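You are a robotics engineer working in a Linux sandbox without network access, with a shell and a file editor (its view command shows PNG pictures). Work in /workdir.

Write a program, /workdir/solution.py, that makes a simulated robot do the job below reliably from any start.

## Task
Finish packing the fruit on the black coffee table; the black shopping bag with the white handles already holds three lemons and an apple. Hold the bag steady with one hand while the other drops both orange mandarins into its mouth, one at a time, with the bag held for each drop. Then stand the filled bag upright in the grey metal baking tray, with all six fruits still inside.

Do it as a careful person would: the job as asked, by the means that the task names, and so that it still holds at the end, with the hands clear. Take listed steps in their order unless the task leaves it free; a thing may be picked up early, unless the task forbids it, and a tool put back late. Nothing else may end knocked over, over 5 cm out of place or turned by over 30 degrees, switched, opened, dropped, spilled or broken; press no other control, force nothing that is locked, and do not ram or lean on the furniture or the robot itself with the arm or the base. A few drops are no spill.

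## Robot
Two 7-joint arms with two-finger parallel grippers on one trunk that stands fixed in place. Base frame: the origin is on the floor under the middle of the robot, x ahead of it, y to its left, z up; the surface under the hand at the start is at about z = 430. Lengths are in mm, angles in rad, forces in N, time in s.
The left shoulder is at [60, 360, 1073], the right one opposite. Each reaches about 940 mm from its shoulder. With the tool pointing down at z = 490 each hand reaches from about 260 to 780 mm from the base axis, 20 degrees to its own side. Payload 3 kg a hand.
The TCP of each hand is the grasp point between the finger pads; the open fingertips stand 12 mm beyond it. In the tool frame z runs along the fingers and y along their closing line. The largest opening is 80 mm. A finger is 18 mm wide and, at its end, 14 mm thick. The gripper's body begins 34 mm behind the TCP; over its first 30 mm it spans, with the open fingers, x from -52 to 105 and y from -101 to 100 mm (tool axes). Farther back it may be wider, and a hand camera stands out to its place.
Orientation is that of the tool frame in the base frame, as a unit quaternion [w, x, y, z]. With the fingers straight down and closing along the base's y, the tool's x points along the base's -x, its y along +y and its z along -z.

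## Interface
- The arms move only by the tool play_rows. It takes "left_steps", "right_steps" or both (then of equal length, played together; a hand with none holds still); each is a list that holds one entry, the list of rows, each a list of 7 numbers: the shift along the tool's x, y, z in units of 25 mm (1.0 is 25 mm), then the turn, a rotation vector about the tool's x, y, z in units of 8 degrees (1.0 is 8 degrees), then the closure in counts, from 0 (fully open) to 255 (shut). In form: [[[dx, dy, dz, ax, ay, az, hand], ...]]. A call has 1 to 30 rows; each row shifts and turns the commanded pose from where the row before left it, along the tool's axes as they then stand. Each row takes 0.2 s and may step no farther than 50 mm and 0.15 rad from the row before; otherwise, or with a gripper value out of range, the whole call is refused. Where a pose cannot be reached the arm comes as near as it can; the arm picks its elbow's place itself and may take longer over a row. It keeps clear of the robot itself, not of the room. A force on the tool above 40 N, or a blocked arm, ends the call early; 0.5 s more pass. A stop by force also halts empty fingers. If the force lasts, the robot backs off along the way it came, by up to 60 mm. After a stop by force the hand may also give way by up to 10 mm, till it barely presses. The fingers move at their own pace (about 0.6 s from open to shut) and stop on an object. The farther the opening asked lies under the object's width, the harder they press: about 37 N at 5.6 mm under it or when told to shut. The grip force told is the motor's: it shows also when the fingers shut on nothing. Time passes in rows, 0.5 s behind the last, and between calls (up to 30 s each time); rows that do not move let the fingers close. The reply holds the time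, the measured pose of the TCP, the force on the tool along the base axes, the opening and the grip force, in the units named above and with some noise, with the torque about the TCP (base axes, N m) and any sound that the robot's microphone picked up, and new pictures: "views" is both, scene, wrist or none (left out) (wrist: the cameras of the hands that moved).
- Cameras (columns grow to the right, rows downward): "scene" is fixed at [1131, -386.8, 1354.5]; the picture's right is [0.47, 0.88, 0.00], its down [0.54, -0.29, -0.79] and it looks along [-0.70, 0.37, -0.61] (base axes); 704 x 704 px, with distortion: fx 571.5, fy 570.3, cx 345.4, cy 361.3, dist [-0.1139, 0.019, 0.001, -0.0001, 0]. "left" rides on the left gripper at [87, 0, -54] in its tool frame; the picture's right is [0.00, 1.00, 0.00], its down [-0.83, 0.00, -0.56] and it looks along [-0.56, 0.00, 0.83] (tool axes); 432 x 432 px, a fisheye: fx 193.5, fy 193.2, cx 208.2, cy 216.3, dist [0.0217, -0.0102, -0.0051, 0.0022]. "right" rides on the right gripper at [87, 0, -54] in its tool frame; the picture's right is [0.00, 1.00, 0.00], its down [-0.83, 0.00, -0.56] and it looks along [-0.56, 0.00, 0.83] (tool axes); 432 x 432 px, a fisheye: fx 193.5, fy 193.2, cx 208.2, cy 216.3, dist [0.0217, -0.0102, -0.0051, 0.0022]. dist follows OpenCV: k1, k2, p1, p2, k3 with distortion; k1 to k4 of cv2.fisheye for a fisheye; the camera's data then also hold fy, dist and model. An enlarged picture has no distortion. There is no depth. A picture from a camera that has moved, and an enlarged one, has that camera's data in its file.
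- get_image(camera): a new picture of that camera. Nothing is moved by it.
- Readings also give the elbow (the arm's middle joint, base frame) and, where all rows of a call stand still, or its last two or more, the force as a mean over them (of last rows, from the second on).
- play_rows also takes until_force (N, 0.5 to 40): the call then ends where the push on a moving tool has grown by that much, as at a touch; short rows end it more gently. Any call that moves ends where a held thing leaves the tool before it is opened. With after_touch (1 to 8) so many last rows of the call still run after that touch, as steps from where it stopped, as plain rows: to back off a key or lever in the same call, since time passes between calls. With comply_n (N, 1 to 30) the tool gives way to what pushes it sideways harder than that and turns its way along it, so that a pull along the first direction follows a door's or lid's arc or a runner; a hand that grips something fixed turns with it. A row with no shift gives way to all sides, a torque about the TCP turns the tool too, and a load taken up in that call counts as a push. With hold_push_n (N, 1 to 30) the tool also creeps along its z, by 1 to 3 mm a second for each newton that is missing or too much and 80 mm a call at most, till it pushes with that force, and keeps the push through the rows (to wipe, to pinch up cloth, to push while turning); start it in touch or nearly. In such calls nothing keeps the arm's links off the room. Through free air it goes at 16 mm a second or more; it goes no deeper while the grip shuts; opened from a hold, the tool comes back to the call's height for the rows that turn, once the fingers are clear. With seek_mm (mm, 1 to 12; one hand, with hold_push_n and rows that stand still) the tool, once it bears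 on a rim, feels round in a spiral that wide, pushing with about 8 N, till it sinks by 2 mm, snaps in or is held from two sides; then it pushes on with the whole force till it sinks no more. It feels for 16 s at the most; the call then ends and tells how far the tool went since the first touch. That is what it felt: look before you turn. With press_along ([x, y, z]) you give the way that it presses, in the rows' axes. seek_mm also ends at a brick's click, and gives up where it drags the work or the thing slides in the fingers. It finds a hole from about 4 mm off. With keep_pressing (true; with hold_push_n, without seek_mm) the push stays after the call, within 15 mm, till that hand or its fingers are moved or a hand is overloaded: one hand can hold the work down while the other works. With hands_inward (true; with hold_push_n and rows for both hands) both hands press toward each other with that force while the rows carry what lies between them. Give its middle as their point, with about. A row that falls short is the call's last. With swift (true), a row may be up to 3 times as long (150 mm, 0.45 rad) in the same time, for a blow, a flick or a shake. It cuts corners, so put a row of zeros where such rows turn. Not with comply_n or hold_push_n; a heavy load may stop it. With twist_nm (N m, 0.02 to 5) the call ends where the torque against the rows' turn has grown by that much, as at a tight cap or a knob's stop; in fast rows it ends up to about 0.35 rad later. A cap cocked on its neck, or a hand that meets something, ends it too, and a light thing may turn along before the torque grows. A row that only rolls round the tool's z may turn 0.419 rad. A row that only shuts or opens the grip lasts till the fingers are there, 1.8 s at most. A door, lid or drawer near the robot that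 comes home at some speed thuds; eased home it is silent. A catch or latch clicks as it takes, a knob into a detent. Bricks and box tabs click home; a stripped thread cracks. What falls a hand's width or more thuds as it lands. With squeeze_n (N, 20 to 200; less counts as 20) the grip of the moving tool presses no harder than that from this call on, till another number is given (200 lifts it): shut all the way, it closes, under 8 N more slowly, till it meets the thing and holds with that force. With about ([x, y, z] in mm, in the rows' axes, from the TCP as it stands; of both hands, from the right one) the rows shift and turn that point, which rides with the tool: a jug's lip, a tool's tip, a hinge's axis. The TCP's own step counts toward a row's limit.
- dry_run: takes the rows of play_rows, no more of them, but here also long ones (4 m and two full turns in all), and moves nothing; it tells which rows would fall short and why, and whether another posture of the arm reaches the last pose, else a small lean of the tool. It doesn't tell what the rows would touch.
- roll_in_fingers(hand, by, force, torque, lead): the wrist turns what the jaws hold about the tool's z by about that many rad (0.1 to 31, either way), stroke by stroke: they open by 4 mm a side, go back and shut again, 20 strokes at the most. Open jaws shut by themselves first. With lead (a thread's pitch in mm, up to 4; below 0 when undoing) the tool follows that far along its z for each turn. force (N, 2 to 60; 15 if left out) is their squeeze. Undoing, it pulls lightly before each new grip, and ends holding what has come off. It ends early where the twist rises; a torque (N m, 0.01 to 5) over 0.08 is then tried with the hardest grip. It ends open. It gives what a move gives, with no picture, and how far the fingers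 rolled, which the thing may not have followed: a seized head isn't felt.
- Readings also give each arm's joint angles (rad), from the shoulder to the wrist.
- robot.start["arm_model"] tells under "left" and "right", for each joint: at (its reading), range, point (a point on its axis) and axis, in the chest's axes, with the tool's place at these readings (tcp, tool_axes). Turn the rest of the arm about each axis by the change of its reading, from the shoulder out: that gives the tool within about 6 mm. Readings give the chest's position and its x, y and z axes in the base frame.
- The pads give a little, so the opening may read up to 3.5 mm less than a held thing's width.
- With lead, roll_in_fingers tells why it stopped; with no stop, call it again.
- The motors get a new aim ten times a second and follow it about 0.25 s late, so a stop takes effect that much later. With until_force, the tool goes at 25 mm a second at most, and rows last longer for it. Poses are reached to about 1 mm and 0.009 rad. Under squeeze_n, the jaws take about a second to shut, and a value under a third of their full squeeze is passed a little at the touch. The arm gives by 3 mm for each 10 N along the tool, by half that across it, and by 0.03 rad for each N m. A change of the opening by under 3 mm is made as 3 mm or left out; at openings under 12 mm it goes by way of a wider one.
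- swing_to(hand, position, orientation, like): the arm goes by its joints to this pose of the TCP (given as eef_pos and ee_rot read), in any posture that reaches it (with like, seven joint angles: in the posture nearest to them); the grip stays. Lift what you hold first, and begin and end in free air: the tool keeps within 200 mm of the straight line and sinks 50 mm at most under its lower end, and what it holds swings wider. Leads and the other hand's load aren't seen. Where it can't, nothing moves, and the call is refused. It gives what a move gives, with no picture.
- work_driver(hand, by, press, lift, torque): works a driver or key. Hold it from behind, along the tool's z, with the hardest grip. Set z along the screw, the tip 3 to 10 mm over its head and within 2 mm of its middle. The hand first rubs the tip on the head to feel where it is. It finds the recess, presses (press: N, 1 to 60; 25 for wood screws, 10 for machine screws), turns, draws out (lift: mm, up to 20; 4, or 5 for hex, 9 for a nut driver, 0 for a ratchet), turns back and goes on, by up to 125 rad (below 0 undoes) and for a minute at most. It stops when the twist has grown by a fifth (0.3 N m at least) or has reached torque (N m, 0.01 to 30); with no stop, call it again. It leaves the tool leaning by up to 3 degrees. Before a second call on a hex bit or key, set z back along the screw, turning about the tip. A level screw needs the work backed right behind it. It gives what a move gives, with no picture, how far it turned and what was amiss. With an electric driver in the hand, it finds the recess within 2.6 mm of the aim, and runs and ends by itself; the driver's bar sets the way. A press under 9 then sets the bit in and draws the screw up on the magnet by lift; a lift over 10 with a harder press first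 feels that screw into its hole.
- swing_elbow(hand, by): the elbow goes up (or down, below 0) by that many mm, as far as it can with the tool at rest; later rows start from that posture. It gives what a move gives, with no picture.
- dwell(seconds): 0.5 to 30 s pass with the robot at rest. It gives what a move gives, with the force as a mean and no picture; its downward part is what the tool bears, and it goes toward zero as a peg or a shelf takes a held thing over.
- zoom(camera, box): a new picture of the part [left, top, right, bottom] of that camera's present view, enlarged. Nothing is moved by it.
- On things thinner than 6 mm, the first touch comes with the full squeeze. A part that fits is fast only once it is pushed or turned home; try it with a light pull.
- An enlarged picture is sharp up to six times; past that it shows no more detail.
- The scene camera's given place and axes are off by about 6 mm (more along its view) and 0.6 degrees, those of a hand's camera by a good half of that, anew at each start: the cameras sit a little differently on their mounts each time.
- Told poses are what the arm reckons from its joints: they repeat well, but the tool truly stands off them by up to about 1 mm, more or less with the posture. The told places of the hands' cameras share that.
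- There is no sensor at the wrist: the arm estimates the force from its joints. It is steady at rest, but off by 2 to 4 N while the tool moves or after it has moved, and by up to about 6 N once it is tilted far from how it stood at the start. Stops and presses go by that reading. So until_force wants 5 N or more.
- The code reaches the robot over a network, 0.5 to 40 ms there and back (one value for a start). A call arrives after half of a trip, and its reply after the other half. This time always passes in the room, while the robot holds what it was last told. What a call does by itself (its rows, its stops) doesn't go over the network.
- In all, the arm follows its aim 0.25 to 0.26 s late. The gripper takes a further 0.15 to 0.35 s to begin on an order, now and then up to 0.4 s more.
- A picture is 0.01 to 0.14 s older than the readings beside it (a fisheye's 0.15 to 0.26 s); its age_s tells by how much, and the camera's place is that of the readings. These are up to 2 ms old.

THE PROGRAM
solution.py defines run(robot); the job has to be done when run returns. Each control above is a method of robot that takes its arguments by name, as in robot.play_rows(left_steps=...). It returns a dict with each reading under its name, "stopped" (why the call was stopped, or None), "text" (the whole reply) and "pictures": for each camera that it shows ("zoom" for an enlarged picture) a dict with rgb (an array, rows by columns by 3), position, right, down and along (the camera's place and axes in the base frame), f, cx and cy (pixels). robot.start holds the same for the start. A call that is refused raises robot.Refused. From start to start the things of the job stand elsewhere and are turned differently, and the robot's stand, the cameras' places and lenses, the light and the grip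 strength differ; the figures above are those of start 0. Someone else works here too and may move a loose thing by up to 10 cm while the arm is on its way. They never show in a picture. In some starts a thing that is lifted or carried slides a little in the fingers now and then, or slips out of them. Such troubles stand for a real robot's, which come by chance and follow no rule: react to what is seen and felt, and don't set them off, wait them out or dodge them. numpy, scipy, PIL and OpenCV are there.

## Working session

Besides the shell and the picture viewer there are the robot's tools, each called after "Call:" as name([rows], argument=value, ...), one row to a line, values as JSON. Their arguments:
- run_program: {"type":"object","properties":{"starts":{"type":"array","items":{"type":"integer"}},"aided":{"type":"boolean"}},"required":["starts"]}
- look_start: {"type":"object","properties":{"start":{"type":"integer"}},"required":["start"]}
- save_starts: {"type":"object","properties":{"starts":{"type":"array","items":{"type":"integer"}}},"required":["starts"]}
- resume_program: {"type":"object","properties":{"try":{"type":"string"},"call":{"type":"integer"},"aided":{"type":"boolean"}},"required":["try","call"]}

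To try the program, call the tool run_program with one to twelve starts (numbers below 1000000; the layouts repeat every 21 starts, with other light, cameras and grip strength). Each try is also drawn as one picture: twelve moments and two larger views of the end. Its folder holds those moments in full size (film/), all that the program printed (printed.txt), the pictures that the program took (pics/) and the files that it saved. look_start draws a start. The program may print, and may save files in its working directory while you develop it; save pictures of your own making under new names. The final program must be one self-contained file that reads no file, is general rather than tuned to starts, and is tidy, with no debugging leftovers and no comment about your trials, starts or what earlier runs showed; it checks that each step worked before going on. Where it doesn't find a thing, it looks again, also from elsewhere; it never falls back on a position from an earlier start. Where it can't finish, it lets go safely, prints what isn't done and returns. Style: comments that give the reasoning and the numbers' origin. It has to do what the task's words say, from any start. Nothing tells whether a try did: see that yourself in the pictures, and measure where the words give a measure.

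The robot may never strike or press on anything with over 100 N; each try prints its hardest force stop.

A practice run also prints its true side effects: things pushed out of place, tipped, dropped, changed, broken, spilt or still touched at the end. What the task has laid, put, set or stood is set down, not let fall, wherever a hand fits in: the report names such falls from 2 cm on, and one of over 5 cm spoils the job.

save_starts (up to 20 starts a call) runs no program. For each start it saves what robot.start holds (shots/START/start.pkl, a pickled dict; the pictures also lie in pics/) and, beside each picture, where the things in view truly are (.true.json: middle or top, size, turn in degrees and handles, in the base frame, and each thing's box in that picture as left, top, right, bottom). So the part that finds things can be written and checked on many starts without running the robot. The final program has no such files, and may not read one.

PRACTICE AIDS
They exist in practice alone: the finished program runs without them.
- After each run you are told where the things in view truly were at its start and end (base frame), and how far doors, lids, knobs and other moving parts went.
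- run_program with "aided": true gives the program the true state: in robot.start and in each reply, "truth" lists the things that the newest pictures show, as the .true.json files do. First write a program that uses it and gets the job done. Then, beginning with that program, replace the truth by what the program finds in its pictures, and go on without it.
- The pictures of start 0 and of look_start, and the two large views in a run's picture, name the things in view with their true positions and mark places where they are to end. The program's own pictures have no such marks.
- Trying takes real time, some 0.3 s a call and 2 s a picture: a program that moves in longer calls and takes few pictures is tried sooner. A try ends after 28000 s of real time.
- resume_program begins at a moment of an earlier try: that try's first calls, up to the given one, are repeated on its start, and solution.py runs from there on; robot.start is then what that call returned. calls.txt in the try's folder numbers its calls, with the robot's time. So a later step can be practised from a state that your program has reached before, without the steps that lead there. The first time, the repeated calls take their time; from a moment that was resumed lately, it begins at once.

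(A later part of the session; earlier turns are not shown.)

```bash
cd /workdir/dev; ls; cat build.sh; wc -l p*.py dbg.py; cat p0_head.py p1_arm.py
```

```text
__pycache__
base.py
build.sh
cam.py
data.py
dbg.py
lay.py
m0.png
m1.png
m2.png
m3.png
mont.py
p0_head.py
p1_arm.py
p2_see.py
p3_plan.py
p4_job.py
sol.py
summ.py
t1.py
t2.py
t3.py
t4.py
t5.py
t6.py
tplan.py
tsee.py
v.png
#!/bin/sh
cd /workdir/dev; cat p0_head.py p1_arm.py p2_see.py p3_plan.py p4_job.py > sol.py
[ "$1" = dbg ] && cat sol.py dbg.py > ../solution.py
[ "$1" = final ] && cp sol.py ../solution.py
python3 -m py_compile sol.py
   60 p0_head.py
  112 p1_arm.py
  309 p2_see.py
  305 p3_plan.py
  422 p4_job.py
   64 dbg.py
 1272 total
"""Drop two mandarins into a held shopping bag, then stand the bag in the baking tray.

Lengths are in mm and forces in N; angles are in rad, except in tables and where "deg" says so.
"""
import itertools
from collections import namedtuple

import cv2
import numpy as np
from scipy.optimize import least_squares
from scipy.spatial.transform import Rotation

HANDS = ("left", "right")
OTHER = {"left": "right", "right": "left"}
SIDE = {"left": 1, "right": -1}

# Sizes of the things, as measured. Only their places are unknown.
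TABLE_Z = 430.0
TABLE_HALF = np.array([275.0, 494.0])
CLUTTER_HEIGHT = 135.0          # the tissue box, the tallest other thing on the table
FRUIT_RADIUS = 30.0
FRUIT_Z = TABLE_Z + 24          # middle of a mandarin, which is 48 high
BAG_HALF = np.array([100.0, 128.0])
BAG_HEIGHT = 301.0
HANDLE_Y = 126.8                # the two arches stand on the bag's short walls
HANDLE_RADIUS = 7.0
HANDLE_SHIFT = 9.0              # both arches sit this far off the bag's middle, along their bar
BAR_HEIGHT = 371.5
# Middle line of half an arch: distance along the bar, height over the bag's foot.
ARCH = [(78, 304), (72, 322), (66, 343), (58, 362), (42, 370.5), (21, BAR_HEIGHT)]
TRAY_RIM = np.array([119.0, 163.5])     # half sizes of the dark band that the tray's rim shows
TRAY_RIM_HEIGHT = 13.0
TRAY_HALF = np.array([125.0, 170.0])
TRAY_FLOOR = 4.0
TRAY_HEIGHT = 18.0


def unit(vectors):
    return vectors / (np.linalg.norm(vectors, axis=-1, keepdims=True) + 1e-9)


def turn(axis, angle):
    """Rotation matrix about a base axis; an array of angles gives a stack of them."""
    vectors = np.multiply.outer(angle, np.eye(3)["xyz".index(axis)])
    return rotation(vectors)


def rotation(vectors):
    """Rotation matrices of rotation vectors, for any leading shape."""
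    vectors = np.asarray(vectors, float)
    return Rotation.from_rotvec(vectors.reshape(-1, 3)).as_matrix().reshape(vectors.shape + (3,))


def rotation_vector(matrices):
    return Rotation.from_matrix(matrices.reshape(-1, 3, 3)).as_rotvec().reshape(matrices.shape[:-1])


def wrap(angle, period=2 * np.pi):
    return (angle + period / 2) % period - period / 2


# ---------------------------------------------------------------- the arms

DOWN = np.diag([-1.0, 1.0, -1.0])       # fingers down, closing along the base's y

CAMERA_AT = np.array([87.0, 0.0, -54.0])
# The hand as balls (x, y, z, radius) in the tool frame, from the given sizes of palm and camera.
HAND_BALLS = np.array(
    [(0, y, z, 33) for y in (-74, -37, 0, 37, 74) for z in (-64, -88)]
    + [(-36, 0, -58, 22), (*CAMERA_AT, 24), (55, 0, -72, 22)]
    + [(0, y, -125, 32) for y in (-62, 62)]
    + [(0, 0, z, 56) for z in (-135, -185, -235)], float)


def finger_balls(opening):
    """Both fingers as balls, tips first; they thicken towards the palm."""
    return np.array([(0, side * (opening / 2 + out), z, radius)
                     for out, z, radius in ((7, 3, 11), (10, -13, 12), (18, -30, 15))
                     for side in (-1, 1)], float)


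class Arm:
    """Kinematics of one arm from the robot's own model, for many postures at once."""

    def __init__(self, hand, start):
        model = start["arm_model"][hand]
        chest, chest_axes = np.array(start["chest position"]), np.array(start["chest axes"])
        self.rest = np.array(model["at"], float)
        self.limits = np.array(model["range"], float)
        self.points = np.array(model["point"], float) @ chest_axes + chest
        self.axes = unit(np.array(model["axis"], float) @ chest_axes)
        self.tcp = np.array(model["tcp"], float) @ chest_axes + chest
        self.tool = (np.array(model["tool_axes"], float) @ chest_axes).T
        shoulder, upper, elbow, wrist = self.points[1:5]
        self.shoulder = shoulder
        fore = self.axes[4] * np.sign(self.axes[4] @ (wrist - elbow))
        side = -SIDE[hand] * self.axes[5]
        # (link, middle, radius): the links are about 125 thick, and the forearm bows towards the other arm.
        balls = [(2, shoulder + (upper - shoulder) * part, 68) for part in (0.1, 0.5, 0.85)]
        balls += [(3, elbow + self.axes[3] * out, 62) for out in (-45, 45)]
        balls += [(4, wrist - fore * back + side * out, radius) for back, out, radius in
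                  ((310, 0, 62), (230, 0, 62), (160, 50, 52), (85, 85, 42), (0, 78, 55), (0, 0, 58))]
        self.ball_link = [ball[0] for ball in balls]
        self.ball_rest = np.array([ball[1] for ball in balls])
        self.ball_radius = np.array([ball[2] for ball in balls], float)

    def links(self, joints):
        """Rotation and shift of each link against the rest posture, from the shoulder out."""
        turns = rotation((joints - self.rest)[..., None] * self.axes)
        frame, shift = np.eye(3), np.zeros(3)
        frames, shifts = [], []
        for index, point in enumerate(self.points):
            turned = frame @ turns[..., index, :, :]
            shift = shift + frame @ point - turned @ point
            frame = turned
            frames.append(frame)
            shifts.append(shift)
        return np.stack(frames, -3), np.stack(shifts, -2)

    def balls(self, joints, opening=80.0):
        """The whole arm as balls (x, y, z, radius); the six of the fingers come first."""
        frames, shifts = self.links(joints)
        hand = np.vstack([finger_balls(opening), HAND_BALLS])
        link = [6] * len(hand) + self.ball_link
        rest = np.vstack([hand[:, :3] @ self.tool.T + self.tcp, self.ball_rest])
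        middles = np.einsum("...bij,bj->...bi", frames[..., link, :, :], rest) + shifts[..., link, :]
        radii = np.broadcast_to(np.r_[hand[:, 3], self.ball_radius], middles.shape[:-1])
        return np.concatenate([middles, radii[..., None]], -1)

    def step(self, joints, poses):
        """One least-squares step towards the poses, and the miss (mm) from before that step.

        The arm's own control takes the smallest joint change too, so this foretells its elbow.
        """
        frames, shifts = self.links(joints)
        points = np.einsum("nbij,bj->nbi", frames, self.points) + shifts
        axes = np.einsum("nbij,bj->nbi", frames, self.axes)
        tcp = frames[:, 6] @ self.tcp + shifts[:, 6]
        twist = rotation_vector(poses[..., :3] @ (frames[:, 6] @ self.tool).transpose(0, 2, 1))
        error = np.hstack([(poses[..., 3] - tcp) / 1000, twist])
        columns = np.concatenate([np.cross(axes, tcp[:, None] - points) / 1000, axes], -1)
        # A joint that would run into its limit stops there, and the others make up for it.
        change, moving = np.zeros_like(joints), np.ones(joints.shape, bool)
        for _ in range(2):
            rest = error - np.einsum("nb,nbi->ni", change * ~moving, columns)
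            free = columns * moving[..., None]
            normal = free.transpose(0, 2, 1) @ free + 2e-5 * np.eye(6)
            wish = (free @ np.linalg.solve(normal, rest[..., None]))[..., 0]
            wish = wish / np.maximum(np.abs(wish).max(1, keepdims=True) / 0.5, 1) + change * ~moving
            change = np.clip(joints + wish, *self.limits.T) - joints
            moving &= np.abs(change - wish) < 1e-9
            if moving.all():
                break
        return joints + change, 1000 * np.linalg.norm(error, axis=1)

    def solve(self, poses, swivel):
        """Elbow-up postures for the poses, begun with the upper arm rolled by `swivel`, and misses."""
        way = poses[..., 3] - self.shoulder
        joints = np.tile([0, 0, 0, 1.7, 0, 0.5, 0.0], (len(poses), 1))
        joints[:, 0] = np.arctan2(way[:, 1], way[:, 0]) * self.axes[0, 2]
        joints[:, 1] = 0.3 - way[:, 2] / 550
        joints[:, 2] = swivel
        # The last joint gets the whole spin at once, the way round that lies within its range.
        tool = self.links(joints)[0][:, 6] @ self.tool
        left_over = tool.transpose(0, 2, 1) @ poses[..., :3]
        spin = np.arctan2(left_over[:, 1, 0] - left_over[:, 0, 1], left_over[:, 0, 0] + left_over[:, 1, 1])
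        middle = self.limits[6].mean()
        joints[:, 6] = middle + wrap(spin * np.sign(self.axes[6] @ self.tool[:, 2]) - middle)
        for _ in range(9):
            joints, miss = self.step(joints, poses)
        return joints, miss
```

```bash
cd /workdir/dev; cat p2_see.py
```

```text
# ---------------------------------------------------------------- seeing

class View:
    """A fisheye picture of a hand camera, and which of its pixels the robot itself leaves free."""

    def __init__(self, picture, hiding_balls):
        self.eye = np.array(picture["position"], float)
        self.axes = np.array([picture[name] for name in ("right", "down", "along")], float)
        self.focal = np.array([picture["f"], picture["fy"]])
        self.centre = np.array([picture["cx"], picture["cy"]])
        self.lens = np.array(picture["dist"], float)
        red, green, blue = cv2.split(cv2.GaussianBlur(picture["rgb"].astype(np.float32), (0, 0), 0.6))
        # Ratios and logarithms ignore the exposure; the offsets keep the grain of black from counting.
        self.maps = {
            "white": np.log(np.maximum(1.5 * blue - 0.5 * red, 0) + 30),    # wood counts as dark
            "dark": -2 * np.log((red + green + blue) / 3 + 10),
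            "warm": np.clip((red - blue) / (red + blue + 30) * 6 - 0.7, 0, 1),  # fruit and wood are 1
            "pale": (blue > 0.7 * red) & (blue > 110),
        }
        height, width = red.shape
        self.free = np.zeros((height, width), np.uint8)
        cv2.circle(self.free, (width // 2, height // 2), width // 2 - 3, 1, -1)
        angles = np.linspace(0, 2 * np.pi, 12, endpoint=False)
        for *middle, radius in hiding_balls:
            if (middle - self.eye) @ self.axes[2] > 0:
                circle = np.c_[np.cos(angles), np.sin(angles)] @ self.across(middle)
                self.cover(self.free, middle + radius * circle)

    def across(self, point):
        """Two directions at right angles to the line of sight to a point."""
        return np.linalg.svd([point - self.eye])[2][1:]

    def project(self, points):
        local = (points - self.eye) @ self.axes.T
        radius = np.hypot(local[..., 0], local[..., 1]) + 1e-9
        angle = np.arctan2(radius, local[..., 2])
        # The lens formula holds within the picture only, which ends at about 1.1 rad.
        bent = angle * np.polyval(np.r_[self.lens[::-1], 1], np.minimum(angle, 1.3) ** 2)
        return (self.centre + self.focal * local[..., :2] * (bent / radius)[..., None]).astype(np.float32)

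    def cover(self, mask, points):
        """Clear the mask over the outline of a convex body."""
        cv2.fillConvexPoly(mask, cv2.convexHull(self.project(points).astype(np.int32)), 0)

    def sample(self, name, points, bag=None):
        """A measure at a 2-d array of points; nan where the robot, or the bag if given, hides them."""
        free = self.free.copy()
        for part in BAG_PARTS if bag else ():
            self.cover(free, bag.to_base(part))
        image = np.where(free > 0, self.maps[name], np.nan).astype(np.float32)
        return cv2.remap(image, self.project(points), None, cv2.INTER_LINEAR, borderValue=np.nan)


class Placed:
    """A thing's pose: x, y and z of the middle of its foot, its turn, and its lean about x and y."""

    def __init__(self, pose):
        self.pose = np.array(pose, float)
        self.foot, self.yaw, self.lean = self.pose[:3], self.pose[3], np.hypot(*self.pose[4:])
        self.frame = rotation([*self.pose[4:], 0]) @ turn("z", self.yaw)

    def to_base(self, points):
        return np.asarray(points) @ self.frame.T + self.foot

    def to_own(self, points):
        return (points - self.foot) @ self.frame

    def shifted(self, along_x):
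        return Placed([*self.to_base([along_x, 0, 0]), *self.pose[3:]])

    def reversed(self):
        return Placed(self.pose + [0, 0, 0, np.pi, 0, 0])

    def outside(self, points, half):
        """How far points lie outside a rectangle about the foot, seen from above (inside: below 0)."""
        beyond = np.abs(self.to_own(points)[..., :2]) - half
        return np.linalg.norm(np.maximum(beyond, 0), axis=-1) + np.minimum(beyond.max(-1), 0)


def wire(*lines):
    """Middles and directions of the pieces of some polylines."""
    lines = [np.array(line, float) for line in lines]
    return (np.vstack([(line[1:] + line[:-1]) / 2 for line in lines]),
            np.vstack([unit(np.diff(line, axis=0)) for line in lines]))


def outline(half, height, pieces=8, corner=0.0):
    """The sides of a level rectangle as polylines, long ones first, stopping short of its corners."""
    x, y = half
    return ([np.linspace((side * x, corner - y, height), (side * x, y - corner, height), pieces + 1)
             for side in (-1, 1)]
            + [np.linspace((corner - x, side * y, height), (x - corner, side * y, height), pieces + 1)
               for side in (-1, 1)])


ARCHES = [np.array([(HANDLE_SHIFT + u, side * HANDLE_Y, z) for u, z in
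                    [(-u, z) for u, z in ARCH] + [(0, BAR_HEIGHT)] + ARCH[::-1]]) for side in (-1, 1)]
HANDLE_WIRE = wire(*ARCHES)
TRAY_WIRE = wire(*outline(TRAY_RIM, TRAY_RIM_HEIGHT, 10, 16))
# Convex parts that hide what lies behind the bag, grown by what its pose may be off.
BAG_PARTS = [np.vstack(outline(BAG_HALF + 4, 0) + outline(BAG_HALF + 4, BAG_HEIGHT + 3))] + [
    np.vstack([arch + 11 * way for way in np.vstack([np.eye(3), -np.eye(3)])]) for arch in ARCHES]

CELL = 4.0
# Ground plan of all that the hands can reach.
GRID = np.stack(np.meshgrid(np.arange(120, 1080, CELL), np.arange(-720, 720, CELL), indexing="ij"), -1)


def level(height):
    """The ground plan's points at a height over the table."""
    return np.dstack([GRID, np.full(GRID.shape[:2], TABLE_Z + height)])


def disc(radius, hole=-1):
    span = np.arange(-int(radius / CELL), int(radius / CELL) + 1) * CELL
    distance = np.hypot(*np.meshgrid(span, span))
    return ((distance <= radius) & (distance > hole)).astype(np.uint8)


def mean_of_seen(stack, unseen):
    seen = np.isfinite(stack)
    return np.where(seen.any(0), np.nansum(stack, 0) / np.maximum(seen.sum(0), 1), unseen)


def search(plans, points):
    """The few level poses at which a model's points, each on its own ground plan, gather the most."""
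    margin = int(np.abs(points[:, :2]).max() * 1.5 / CELL)
    padded = [np.pad(plan.astype(np.float32), margin) for plan in plans]
    rows, columns = GRID.shape[:2]
    found = []
    for yaw in np.radians(np.arange(-90, 90, 3)):
        cells = np.round(points @ turn("z", yaw).T / CELL).astype(int) + margin
        score = sum(plan[i:i + rows, j:j + columns] for (i, j, _), plan in zip(cells, padded))
        best = np.unravel_index(score.argmax(), score.shape)
        found.append((score[best], [*GRID[best], TABLE_Z, yaw, 0, 0]))
    poses = []
    for _, pose in sorted(found, reverse=True):
        if all(np.hypot(pose[0] - other[0], pose[1] - other[1]) > 25 for other in poses):
            poses.append(pose)
    return [Placed(pose) for pose in poses[:4]]


def search_wire(views, name, points, width, bag=None):
    """Poses at which a wire model lies on lines of a measure that are thinner than twice `width`."""
    heights = np.round(points[:, 2] / 5) * 5
    lines = {}
    for height in set(heights):
        stack = []
        for view in views:
            plan = view.sample(name, level(height), bag)
            thin = cv2.morphologyEx(np.nan_to_num(plan, nan=-20), cv2.MORPH_TOPHAT, disc(width))
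            stack.append(np.where(np.isfinite(plan), np.minimum(thin, 0.8), np.nan))
        lines[height] = cv2.GaussianBlur(mean_of_seen(np.array(stack), 0.0), (0, 0), 0.8)
    return search([lines[height] for height in heights], points)


Fit = namedtuple("Fit", "placed share visible")


def fit_wire(views, name, model, half_width, guess, spread, bag=None):
    """Move a wire model onto the middles of the lines that it shows as; `spread` ties it to the guess.

    Gives the pose, the share of the model's visible pieces that met a line, and their number.
    """
    points, directions = model
    placed = guess
    for reach in (12, 7, 5, 5):
        span = np.arange(-reach - half_width - 2, reach + half_width + 3)
        middles = placed.to_base(points)
        normals, lines, weights = [], [], []
        for view in views:
            normal = unit(np.cross(directions @ placed.frame.T, middles - view.eye))
            profile = view.sample(name, middles[:, None] + span[:, None] * normal[:, None], bag)
            slope = profile[:, 4:] - profile[:, :-4]
            # A line needs both its edges: a rise before its middle and a fall behind it.
            rise, fall = slope[:, :-2 * half_width], -slope[:, 2 * half_width:]
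            lines.append(np.sqrt(np.maximum(rise, 0) * np.maximum(fall, 0)))
            normals.append(normal)
            weights.append(250 / np.maximum(np.linalg.norm(middles - view.eye, axis=1), 200))
        seen = np.isfinite(np.array(lines)[..., reach])
        normals, lines = np.array(normals), np.nan_to_num(lines)
        offsets, strengths = lines.argmax(-1) - reach, lines.max(-1) * seen
        weights = np.array(weights) ** 2 * np.minimum(strengths / 0.3, 1)

        def residuals(pose):
            misses = (normals * (Placed(pose).to_base(points) - middles)).sum(-1) - offsets
            return np.r_[(weights * np.arcsinh(misses / 2)).ravel(), (pose - guess.pose) / spread]

        placed = Placed(least_squares(residuals, placed.pose, x_scale=spread, max_nfev=15).x)
    met = (strengths > 0.08) & (np.abs(offsets) < reach)
    visible = seen.any(0).sum()
    return Fit(placed, met.any(0).sum() / max(visible, 1), visible)


def good(fit, least_visible):
    """Chance lines meet up to two thirds of a model's pieces; the real thing meets nearly all."""
    return fit.share >= 0.8 and fit.visible >= least_visible


def fit_bag(views, guess):
    """Fit the handles. Shading fakes a lean of up to 2 deg, so only more than that is believed."""
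    fit = fit_wire(views, "white", HANDLE_WIRE, int(HANDLE_RADIUS), guess, [30, 30, 8, 0.3, 0.04, 0.04])
    if fit.placed.lean > np.radians(2.5):
        return fit
    top = fit.placed.to_base([0, 0, BAR_HEIGHT])
    upright = Placed([top[0], top[1], top[2] - BAR_HEIGHT, fit.placed.yaw, 0, 0])
    return fit_wire(views, "white", HANDLE_WIRE, int(HANDLE_RADIUS), upright, [30, 30, 8, 0.3, 1e-4, 1e-4])


def find_bag(views):
    """The bag from its white handles, or None. It may be the wrong way round: see rim_evidence."""
    guesses = search_wire(views, "white", HANDLE_WIRE[0] - [HANDLE_SHIFT, 0, 0], 16)
    fits = [fit_bag(views, guess.shifted(-HANDLE_SHIFT)) for guess in guesses]
    fit = max(fits, key=lambda fit: fit.share ** 2 * fit.visible)
    return fit.placed if good(fit, 14) else None


def other_way_round(bag):
    """The other pose of the bag that has its handles in the same place."""
    return bag.shifted(2 * HANDLE_SHIFT).reversed()


def rim_evidence(views, bag):
    """How clearly the rims of both long walls show as edges where this pose puts them."""
    evidence = 0
    for view, rim in itertools.product(views, outline(BAG_HALF - 3, BAG_HEIGHT, 24, 28)[:2]):
        across = np.outer(np.arange(-7, 8), [1, 0, 0])
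        profile = mean_of_seen(view.sample("dark", bag.to_base(rim[:, None] + across)), np.nan)
        bend = np.abs(profile[6:] + profile[:-6] - 2 * profile[3:-3]).max()
        # Grain alone bends the profile by about 0.02, a rim by 0.2 or more; a hidden one is undecided.
        evidence += np.log(np.clip(np.nan_to_num(bend, nan=0.06), 0.02, 0.2))
    return evidence


def fit_tray(views, guess, bag):
    level_guess = Placed([*guess.foot[:2], TABLE_Z, guess.yaw, 0, 0])
    # The height is left free by what a camera may be off along its view.
    return fit_wire(views, "dark", TRAY_WIRE, 4, level_guess, [30, 30, 6, 0.3, 1e-4, 1e-4], bag)


def find_tray(views, bag):
    """The tray from the dark band of its rim, or None; its long side lies along its y."""
    fits = [fit_tray(views, guess, bag) for guess in search_wire(views, "dark", TRAY_WIRE[0], 12, bag)]
    fit = max(fits, key=lambda fit: fit.share ** 3 * fit.visible)
    return fit.placed if good(fit, 20) else None


def find_table(views, bag):
    """The table top: a rectangle of its size with wooden floor just outside it and none inside."""
    wood = mean_of_seen(np.array([view.sample("warm", level(0), bag) for view in views]), 0.5) - 0.5
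    outer, inner = (wire(*outline(TABLE_HALF + band, 0))[0] for band in (12, -12))
    return search([wood] * len(outer) + [-wood] * len(inner), np.vstack([outer, inner]))[0]


def find_clutter(views, table, bag, tray):
    """Distance plan to pale things on the table. A lamp's glare is pale from one place only."""
    plans = np.array([view.sample("pale", level(CLUTTER_HEIGHT - 35), bag) for view in views])
    pale = (np.nansum(plans, 0) > 1.5) & (mean_of_seen(plans, 0) > 0.7)
    pale &= (table.outside(level(0), TABLE_HALF) < 30) & (tray.outside(level(0), TRAY_HALF) > 0)
    pale = cv2.morphologyEx(pale.astype(np.uint8), cv2.MORPH_CLOSE, disc(12))
    pale = cv2.morphologyEx(pale, cv2.MORPH_OPEN, disc(20))
    return np.minimum(cv2.distanceTransform(1 - pale, cv2.DIST_L2, 5), 100) * CELL


def centre_fruit(view, guess, bag):
    """The middle of the mandarin near a guess, or None unless a patch of its size shows whole."""
    span = np.arange(-48, 49, 1.5)
    flat = np.stack(np.meshgrid(span, span), -1)
    radius = np.linalg.norm(flat, axis=-1)
    middle = np.array(guess, float)
    for _ in range(6):
        across = view.across(middle)
        patch = view.sample("warm", middle + flat @ across, bag)
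        blob = (patch > 0.5) & (radius < 36)
        if not blob.any():
            return None
        sight = middle + flat[blob].mean(0) @ across - view.eye
        middle = view.eye + sight * (FRUIT_Z - view.eye[2]) / sight[2]
    whole = np.isfinite(patch[radius < 27]).mean() > 0.9
    filled = mean_of_seen(patch[radius < 24], 0) > 0.75
    # A strip of floor runs on through the ring; a second mandarin fills a fifth of it at most.
    alone = mean_of_seen(patch[(radius > 38) & (radius < 46)], 1) < 0.22
    if not (whole and filled and alone):
        return None
    narrow, wide = np.sqrt(np.linalg.eigvalsh(np.cov(flat[blob].T)))
    return middle if wide < 1.5 * narrow else None      # from the side it is 60 by 48


def find_mandarins(views, table, bag):
    """Middles of the warm, round patches on the table, each from the nearest view that shows it whole."""
    inner, ring = (kernel / kernel.sum() for kernel in (disc(20), disc(68, 48)))
    on_table = table.outside(level(0), TABLE_HALF) < -10
    sightings = []
    for view in views:
        plan = np.nan_to_num(view.sample("warm", level(FRUIT_Z - TABLE_Z), bag))
        score = (cv2.filter2D(plan, -1, inner) - cv2.filter2D(plan, -1, ring)) * on_table
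        while score.max() > 0.45:
            peak = GRID[np.unravel_index(score.argmax(), score.shape)]
            score[np.linalg.norm(GRID - peak, axis=-1) < 45] = 0
            middle = centre_fruit(view, [*peak, FRUIT_Z], bag)
            if middle is not None and table.outside(middle, TABLE_HALF) < -15:
                sightings.append((np.linalg.norm(middle - view.eye), middle))
    found = []
    for _, middle in sorted(sightings, key=lambda sighting: sighting[0]):
        if all(np.linalg.norm(middle - other) > 40 for other in found):
            found.append(middle)
    return found
```

```bash
cd /workdir/dev; cat p3_plan.py
```

```text
# ---------------------------------------------------------------- planning
# A tool pose is a 3 x 4 array: the tool's axes as columns, then the TCP. Every action has the same
# form: the arm swings to a pose at travel height, in the posture that the action needs, goes down
# along straight lines, and comes back the same way.

TRAVEL_Z = 930.0        # a swing may sink by 50; a held mandarin then still clears the handles by 40
HOVER = 100.0           # a hand stops this far before a grip, to look
STAND_FRONT, STAND_Z = 190.0, (675.0, 745.0)    # the plate that carries the arms
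SWIVELS = (0.0, -0.6, 0.6)


def make_poses(positions, frames):
    return np.concatenate([frames, np.broadcast_to(positions, frames.shape[:-1])[..., None]], -1)


def moved(poses, shift):
    return make_poses(poses[..., 3] + shift, poses[..., :3])


def backed_off(poses, distance):
    """The poses drawn back along the fingers."""
    return moved(poses, -distance * poses[..., 2])


def descents(*stops):
    """Paths (..., stop, 3, 4) from travel height straight down to the first stop, and on."""
    rise = np.maximum(TRAVEL_Z - stops[0][..., 2, 3], 0)
    return np.stack([moved(stops[0], rise[..., None] * [0, 0, 1]), *stops], -3)


def subdivide(paths, length, angle):
    """The paths in steps of at most so many mm and rad, as many for each, without their start."""
    steps = []
    stops = np.moveaxis(paths, -3, 0)
    for start, end in zip(stops, stops[1:]):
        way = end[..., 3] - start[..., 3]
        twist = rotation_vector(end[..., :3] @ start[..., :3].swapaxes(-1, -2))
        count = max(np.linalg.norm(way, axis=-1).max() / length, np.linalg.norm(twist, axis=-1).max() / angle)
        for part in np.linspace(0, 1, int(np.ceil(count)) + 1)[1:]:
            steps.append(make_poses(start[..., 3] + part * way, rotation(part * twist) @ start[..., :3]))
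    return np.stack(steps or [stops[-1]], -3)


def combinations(*values):
    """All combinations of some lists of numbers, one array for each list."""
    return np.array(list(itertools.product(*values)), float).T


def over(flat_distance, height):
    """Distance to an upright prism, from that to its ground plan and the height over its top."""
    both = np.hypot(np.maximum(flat_distance, 0), np.maximum(height, 0))
    return both + np.minimum(np.maximum(flat_distance, height), 0)


def gap_between(balls, others):
    """Least gap between two sets of balls, for any leading shapes that broadcast."""
    first, second = balls[..., :3], others[..., :3]
    squares = ((first ** 2).sum(-1)[..., :, None] + (second ** 2).sum(-1)[..., None, :]
               - 2 * first @ second.swapaxes(-1, -2))
    return (np.sqrt(np.abs(squares)) - balls[..., :, None, 3] - others[..., None, :, 3]).min((-1, -2))


class Room(namedtuple("Room", "table bag tray clutter mandarins other_arm", defaults=[None] * 4 + [(), None])):
    """What is known to be in an arm's way."""

    def without(self, mandarin):
        return self._replace(mandarins=[other for other in self.mandarins
                                        if np.linalg.norm(other - mandarin) > FRUIT_RADIUS])

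    def clutter_distance(self, points):
        cells = np.round((points[..., :2] - GRID[0, 0]) / CELL).astype(int)
        cells = np.clip(cells, 0, np.array(GRID.shape[:2]) - 1)
        return self.clutter[cells[..., 0], cells[..., 1]]

    def clearance(self, balls):
        """Least gap between an arm's balls and all this."""
        middles, radii = balls[..., :3], balls[..., 3]
        x, z = middles[..., 0], middles[..., 2]
        # The table's height is known far better than any place on it, so less room is needed there.
        gaps = [z - TABLE_Z + 10, over(x - STAND_FRONT, np.abs(z - np.mean(STAND_Z)) - np.ptp(STAND_Z) / 2)]
        gaps += [np.linalg.norm(middles - mandarin, axis=-1) - FRUIT_RADIUS for mandarin in self.mandarins]
        if self.bag:
            gaps.append(over(self.bag.outside(middles, BAG_HALF), self.bag.to_own(middles)[..., 2] - BAG_HEIGHT))
        if self.tray:
            rim = np.abs(self.tray.outside(middles, TRAY_HALF - 5)) - 5
            gaps.append(over(rim, z - TABLE_Z - TRAY_HEIGHT) + 4)
            gaps.append(over(self.clutter_distance(middles), z - TABLE_Z - CLUTTER_HEIGHT))
        gap = (np.min(gaps, 0) - radii).min(-1)
        if self.bag:
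            handles = np.insert(self.bag.to_base(np.vstack(ARCHES)), 3, HANDLE_RADIUS, axis=1)
            gap = np.minimum(gap, gap_between(balls, handles))
        if self.other_arm is not None:
            gap = np.minimum(gap, gap_between(balls, self.other_arm) - 15)
        return gap


def crowding(gap, least, easy):
    """Cost of a gap: none from `easy` up, 1 at `least`, endless below that."""
    return np.where(gap < least, np.inf, (np.maximum(easy - gap, 0) / (easy - least)) ** 2)


def strain(arm, joints, miss, room):
    """Cost of postures: for being near things, near a joint's limit or near a straight elbow."""
    to_limits = np.minimum(joints - arm.limits[:, 0], arm.limits[:, 1] - joints)
    # Far down on the table the shoulder (joint 1) has to go to its limit; the others never need to.
    cost = (3 * crowding(room.clearance(arm.balls(joints)), 8, 35) + crowding(to_limits[..., 1], -0.01, 0.12)
            + 2 * crowding(np.delete(to_limits, 1, -1).min(-1), 0.08, 0.4)
            + crowding(joints[..., 3], 0.62, 1.1))     # the elbow is straight at 0.47
    return np.where(miss < 2, cost, np.inf)


def rehearse(arm, joints, paths, room):
    """Follow tool paths in the model. Gives each one's worst strain and its joints at every step."""
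    steps = subdivide(paths, 45, 0.2)
    track = np.repeat(joints[:, None], steps.shape[1] + 1, 1)
    worst = np.zeros(len(paths))
    for index in range(steps.shape[1]):
        alive = np.isfinite(worst)
        if not alive.any():
            break
        now = before = track[alive, index]
        for _ in range(4):
            now, miss = arm.step(now, steps[alive, index])
        # Where a joint races, the wrist is flipping over, and the real arm may go another way.
        cost = strain(arm, now, miss, room) + 2 * crowding(-np.abs(now - before).max(1), -0.5, -0.25)
        worst[alive] = np.maximum(worst[alive], cost)
        track[alive, index + 1] = now
    return worst, track


Options = namedtuple("Options", "index cost top bottom")


def weigh(arm, joints, paths, costs, room, keep=60):
    """The best ways down some paths, each with its cost and its postures at the top and the bottom."""
    goals = paths[:, -1]
    # Most are ruled out by the hand's bulk at the goal alone, which needs no joints.
    shape = np.vstack([finger_balls(80), HAND_BALLS])
    middles = goals[:, None, :, 3] + shape[:, :3] @ goals[..., :3].swapaxes(1, 2)
    balls = np.dstack([middles, np.broadcast_to(shape[:, 3], middles.shape[:2])])
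    index = np.flatnonzero(room.clearance(balls) >= 8)
    if not len(index):
        return Options(index, np.zeros(0), np.zeros((0, 7)), np.zeros((0, 7)))
    bottom, miss = arm.solve(goals[np.tile(index, len(SWIVELS))], np.repeat(SWIVELS, len(index)))
    index = np.tile(index, len(SWIVELS))
    # Plain postures and short swings are preferred: they are the easiest to foretell.
    cost = costs[index] + 0.2 * (bottom[:, [2, 4]] ** 2).sum(1) + 0.08 * np.abs(bottom - joints).sum(1)
    at_goal = strain(arm, bottom, miss, room)
    order = np.argsort(cost + at_goal)[:keep]
    index, cost, bottom, at_goal = index[order], cost[order], bottom[order], at_goal[order]
    on_the_way, track = rehearse(arm, bottom, paths[index, ::-1], room)
    top = track[:, -1]
    swing = joints + np.linspace(0.1, 1, 10)[:, None, None] * (top - joints)
    cost += np.maximum(at_goal, on_the_way) + 3 * crowding(room.clearance(arm.balls(swing)).min(0), 8, 45)
    order = np.argsort(cost)[:np.isfinite(cost).sum()]
    return Options(index[order], cost[order], top[order], bottom[order])


Plan = namedtuple("Plan", "cost path top bottom")


def best_plan(arm, joints, paths, costs, room):
    options = weigh(arm, joints, paths, costs, room)
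    if not len(options.index):
        return None
    return Plan(options.cost[0], paths[options.index[0]], options.top[0], options.bottom[0])


def tool_frames(spin, pitch, roll):
    """Tool frames from angles in deg: pitch is about the closing line, roll across it."""
    spin, pitch, roll = np.radians([spin, pitch, roll])
    return turn("z", spin) @ turn("x", roll) @ turn("y", pitch) @ DOWN


def plan_pick(arm, joints, room, mandarin, up_in_tool=(0, 0, -1)):
    """A path to the hover pose and on around a mandarin, with the tool best tilted as given."""
    away = (mandarin - arm.shoulder)[:2]
    if np.linalg.norm(away) > 695:
        return None
    spin, pitch, roll = combinations(range(0, 360, 12), range(-40, 41, 8), (-8, 0, 8))
    frames = tool_frames(spin, pitch, roll)
    # The TCP goes 3 above the equator, so that the fingertips stay off the table. At the end of
    # the arm's reach (680) it stays up to 4 higher and 4 nearer; the pads still span the equator.
    short = np.clip((np.linalg.norm(away) - 665) / 4, 0, 4)
    grips = make_poses(mandarin + [*(-short * unit(away)), 3 + short], frames)
    costs = 2 * ((frames[:, 2] - up_in_tool) ** 2).sum(1) + (roll / 16) ** 2
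    return best_plan(arm, joints, descents(backed_off(grips, HOVER), grips), costs, room.without(mandarin))


def plan_drop(arm, joints, room, side):
    """A path to a pose low in the bag's mouth, best 35 to one side, where no other fruit lies."""
    spin, pitch, roll, height, nearer = combinations(range(0, 360, 20), range(-45, 46, 15), (-18, 0, 18),
                                                     (35, 60, 85, 115), (0, 1))
    towards_arm = np.sign(room.bag.to_own(arm.shoulder)) * [35, 50, 0]
    places = np.where(nearer[:, None], towards_arm, [35 * side, 0, 0]) + np.outer(BAG_HEIGHT + height, [0, 0, 1])
    drops = make_poses(room.bag.to_base(places), room.bag.frame @ tool_frames(spin, pitch, roll))
    costs = height / 60 + (pitch / 50) ** 2 + (roll / 30) ** 2 + 1.5 * nearer
    return best_plan(arm, joints, descents(drops), costs, room)


def plan_look(arm, joints, room, eye, spins):
    """A path that brings the camera to a place, or near it, looking down, at one of some spins (rad)."""
    spin, pitch, back, up = combinations(np.degrees(spins), (32, 16), (0, 70, 140), (0, 60))
    frames = tool_frames(spin, pitch, 0 * spin)
    eyes = eye + np.outer(up, [0, 0, 1]) + np.outer(back, unit((arm.shoulder - eye) * [1, 1, 0]))
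    looks = make_poses(eyes - frames @ CAMERA_AT, frames)
    return best_plan(arm, joints, descents(looks), (32 - pitch) / 30 + back / 70 + up / 100, room)


def handle_grips(bag, side, along, lean, pitch, flip):
    """Grips across the bar of the handle on one side, leaning outwards (angles in deg)."""
    frames = bag.frame @ tool_frames(0 * lean, pitch, -side * lean) @ turn("z", np.pi * flip)
    bar = bag.to_base(np.outer(along, [1, 0, 0]) + [0, side * HANDLE_Y, BAR_HEIGHT])
    # The bar lies 3 behind the TCP, so that an error in height does not put it at the fingertips.
    return backed_off(make_poses(bar, frames), -3)


def plan_hold(arm, joints, room):
    """A path onto the handle on the arm's own side. Pinched straight across, the bag crumples."""
    side = np.sign(room.bag.to_own(arm.shoulder * [1, 3, 1])[1])
    along, lean, pitch, flip = combinations([HANDLE_SHIFT], (35, 28), range(-24, 25, 12), (0, 1))
    grips = handle_grips(room.bag, side, along, lean, pitch, flip)
    costs = (35 - lean) / 7 + (pitch / 40) ** 2
    return best_plan(arm, joints, descents(backed_off(grips, HOVER), grips), costs, room)


def carried(grips, bag, places):
    """Paths of hands that keep their grips while the bag goes through some places."""
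    positions, frames = bag.to_own(grips[..., 3]), bag.frame.T @ grips[..., :3]
    return np.stack([make_poses(place.to_base(positions), place.frame @ frames) for place in places], -3)


def plan_way(room, start, end):
    """Cost and poses of the bag's way, turning early or late, straight or on a bow; or None.

    It goes as low as the things under it allow, so that it has no way to fall if a grip fails.
    """
    part = np.linspace(0, 1, 11)
    shell = np.vstack(outline(BAG_HALF, 0))
    sideways = unit(np.cross([0, 0, 1], end.foot - start.foot))
    best = None
    for (begin, finish), bow in itertools.product(((0, 1), (0, 0.6), (0.3, 0.8), (0.5, 1)), (0, -50, 50)):
        feet = start.foot + np.outer(part, end.foot - start.foot) + np.outer(bow * np.sin(np.pi * part), sideways)
        yaws = start.yaw + (end.yaw - start.yaw) * np.clip((part - begin) / (finish - begin), 0, 1)
        places = [Placed([x, y, TABLE_Z, yaw, 0, 0]) for (x, y, _), yaw in zip(feet, yaws)]
        swept = np.array([place.to_base(shell) for place in places[1:]])
        # The clutter's plan is drawn about 10 too large.
        gap = min(room.clutter_distance(swept).min() + 10, swept[..., 0].min() - STAND_FRONT)
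        over_fruit = any(place.outside(mandarin, BAG_HALF) < FRUIT_RADIUS + 12
                         for place in places[1:] for mandarin in room.mandarins)
        height = TABLE_Z + 15 + (2 * (FRUIT_Z - TABLE_Z) if over_fruit else TRAY_HEIGHT)
        cost = crowding(gap, 8, 50) + over_fruit + abs(bow) / 200 + 0.1 * (1 - finish + begin)
        if cost < (best[0] if best else np.inf):
            best = cost, [Placed([*place.foot[:2], height, *place.pose[3:]]) for place in places]
    return best


Carry = namedtuple("Carry", "cost end plans")


def plan_carry(arms, joints, room, goal):
    """Grips on both handles that both arms can keep all the way to a goal, either way round."""
    bag = room.bag
    along, lean, pitch, flip = combinations((-22, 0, 22), (35, 24, 12), range(-36, 37, 12), (0, 1))
    costs = ((35 - lean) / 20) ** 2 + (pitch / 45) ** 2 + np.abs(along) / 100
    nearest = wrap(goal.yaw - bag.yaw, np.pi)
    best = None
    for swing, left_side in itertools.product((nearest, nearest - np.copysign(np.pi, nearest)), (1, -1)):
        end = Placed([*goal.foot, bag.yaw + swing, 0, 0])
        sides = {"left": left_side, "right": -left_side}
        crossed = any(place.frame[1, 1] * left_side < -0.6 for place in (bag, end))
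        found = None if crossed or abs(swing) > np.radians(135) else plan_way(room, bag, end)
        if not found:
            continue
        options = {}
        for hand, arm in arms.items():
            grips = handle_grips(bag, sides[hand], along, lean, pitch, flip)
            paths = descents(backed_off(grips, HOVER), grips)
            down = weigh(arm, joints[hand], paths, costs, room, keep=300)
            if len(down.index):
                onward = carried(grips[down.index], bag, [bag, *found[1], end])
                onward = np.concatenate([onward, backed_off(onward[:, -1:], HOVER)], 1)
                cost, track = rehearse(arm, down.bottom, onward, Room())
                moments = np.linspace(0, track.shape[1] - 1, 12).astype(int)
                options[hand] = down._replace(cost=down.cost + cost), paths, track[:, moments]
        # The line through both grips must pass over the bag's middle, or the bag would hang askew.
        for shift in set(along) if len(options) == 2 else ():
            picks, costs_of, balls = {}, {}, {}
            for hand, (down, _, track) in options.items():
                cost = np.where(along[down.index] == shift * SIDE[hand], down.cost, np.inf)
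                picks[hand] = np.argsort(cost)[:25]
                costs_of[hand], balls[hand] = cost[picks[hand]], arms[hand].balls(track[picks[hand]])
            gaps = gap_between(balls["left"][:, None], balls["right"][None]).min(-1)
            total = found[0] + costs_of["left"][:, None] + costs_of["right"][None] + 3 * crowding(gaps, 20, 80)
            pair = np.unravel_index(total.argmin(), total.shape)
            if total[pair] < (best.cost if best else np.inf):
                plans = {}
                for hand, choice in zip(HANDS, pair):
                    (down, paths, _), pick = options[hand], picks[hand][choice]
                    plans[hand] = Plan(down.cost[pick], paths[down.index[pick]], down.top[pick], down.bottom[pick])
                best = Carry(total[pair], end, plans)
                plan_carry.info = gaps[pair], found[0], plans["left"].cost, plans["right"].cost, np.degrees(swing), shift
    return best
```

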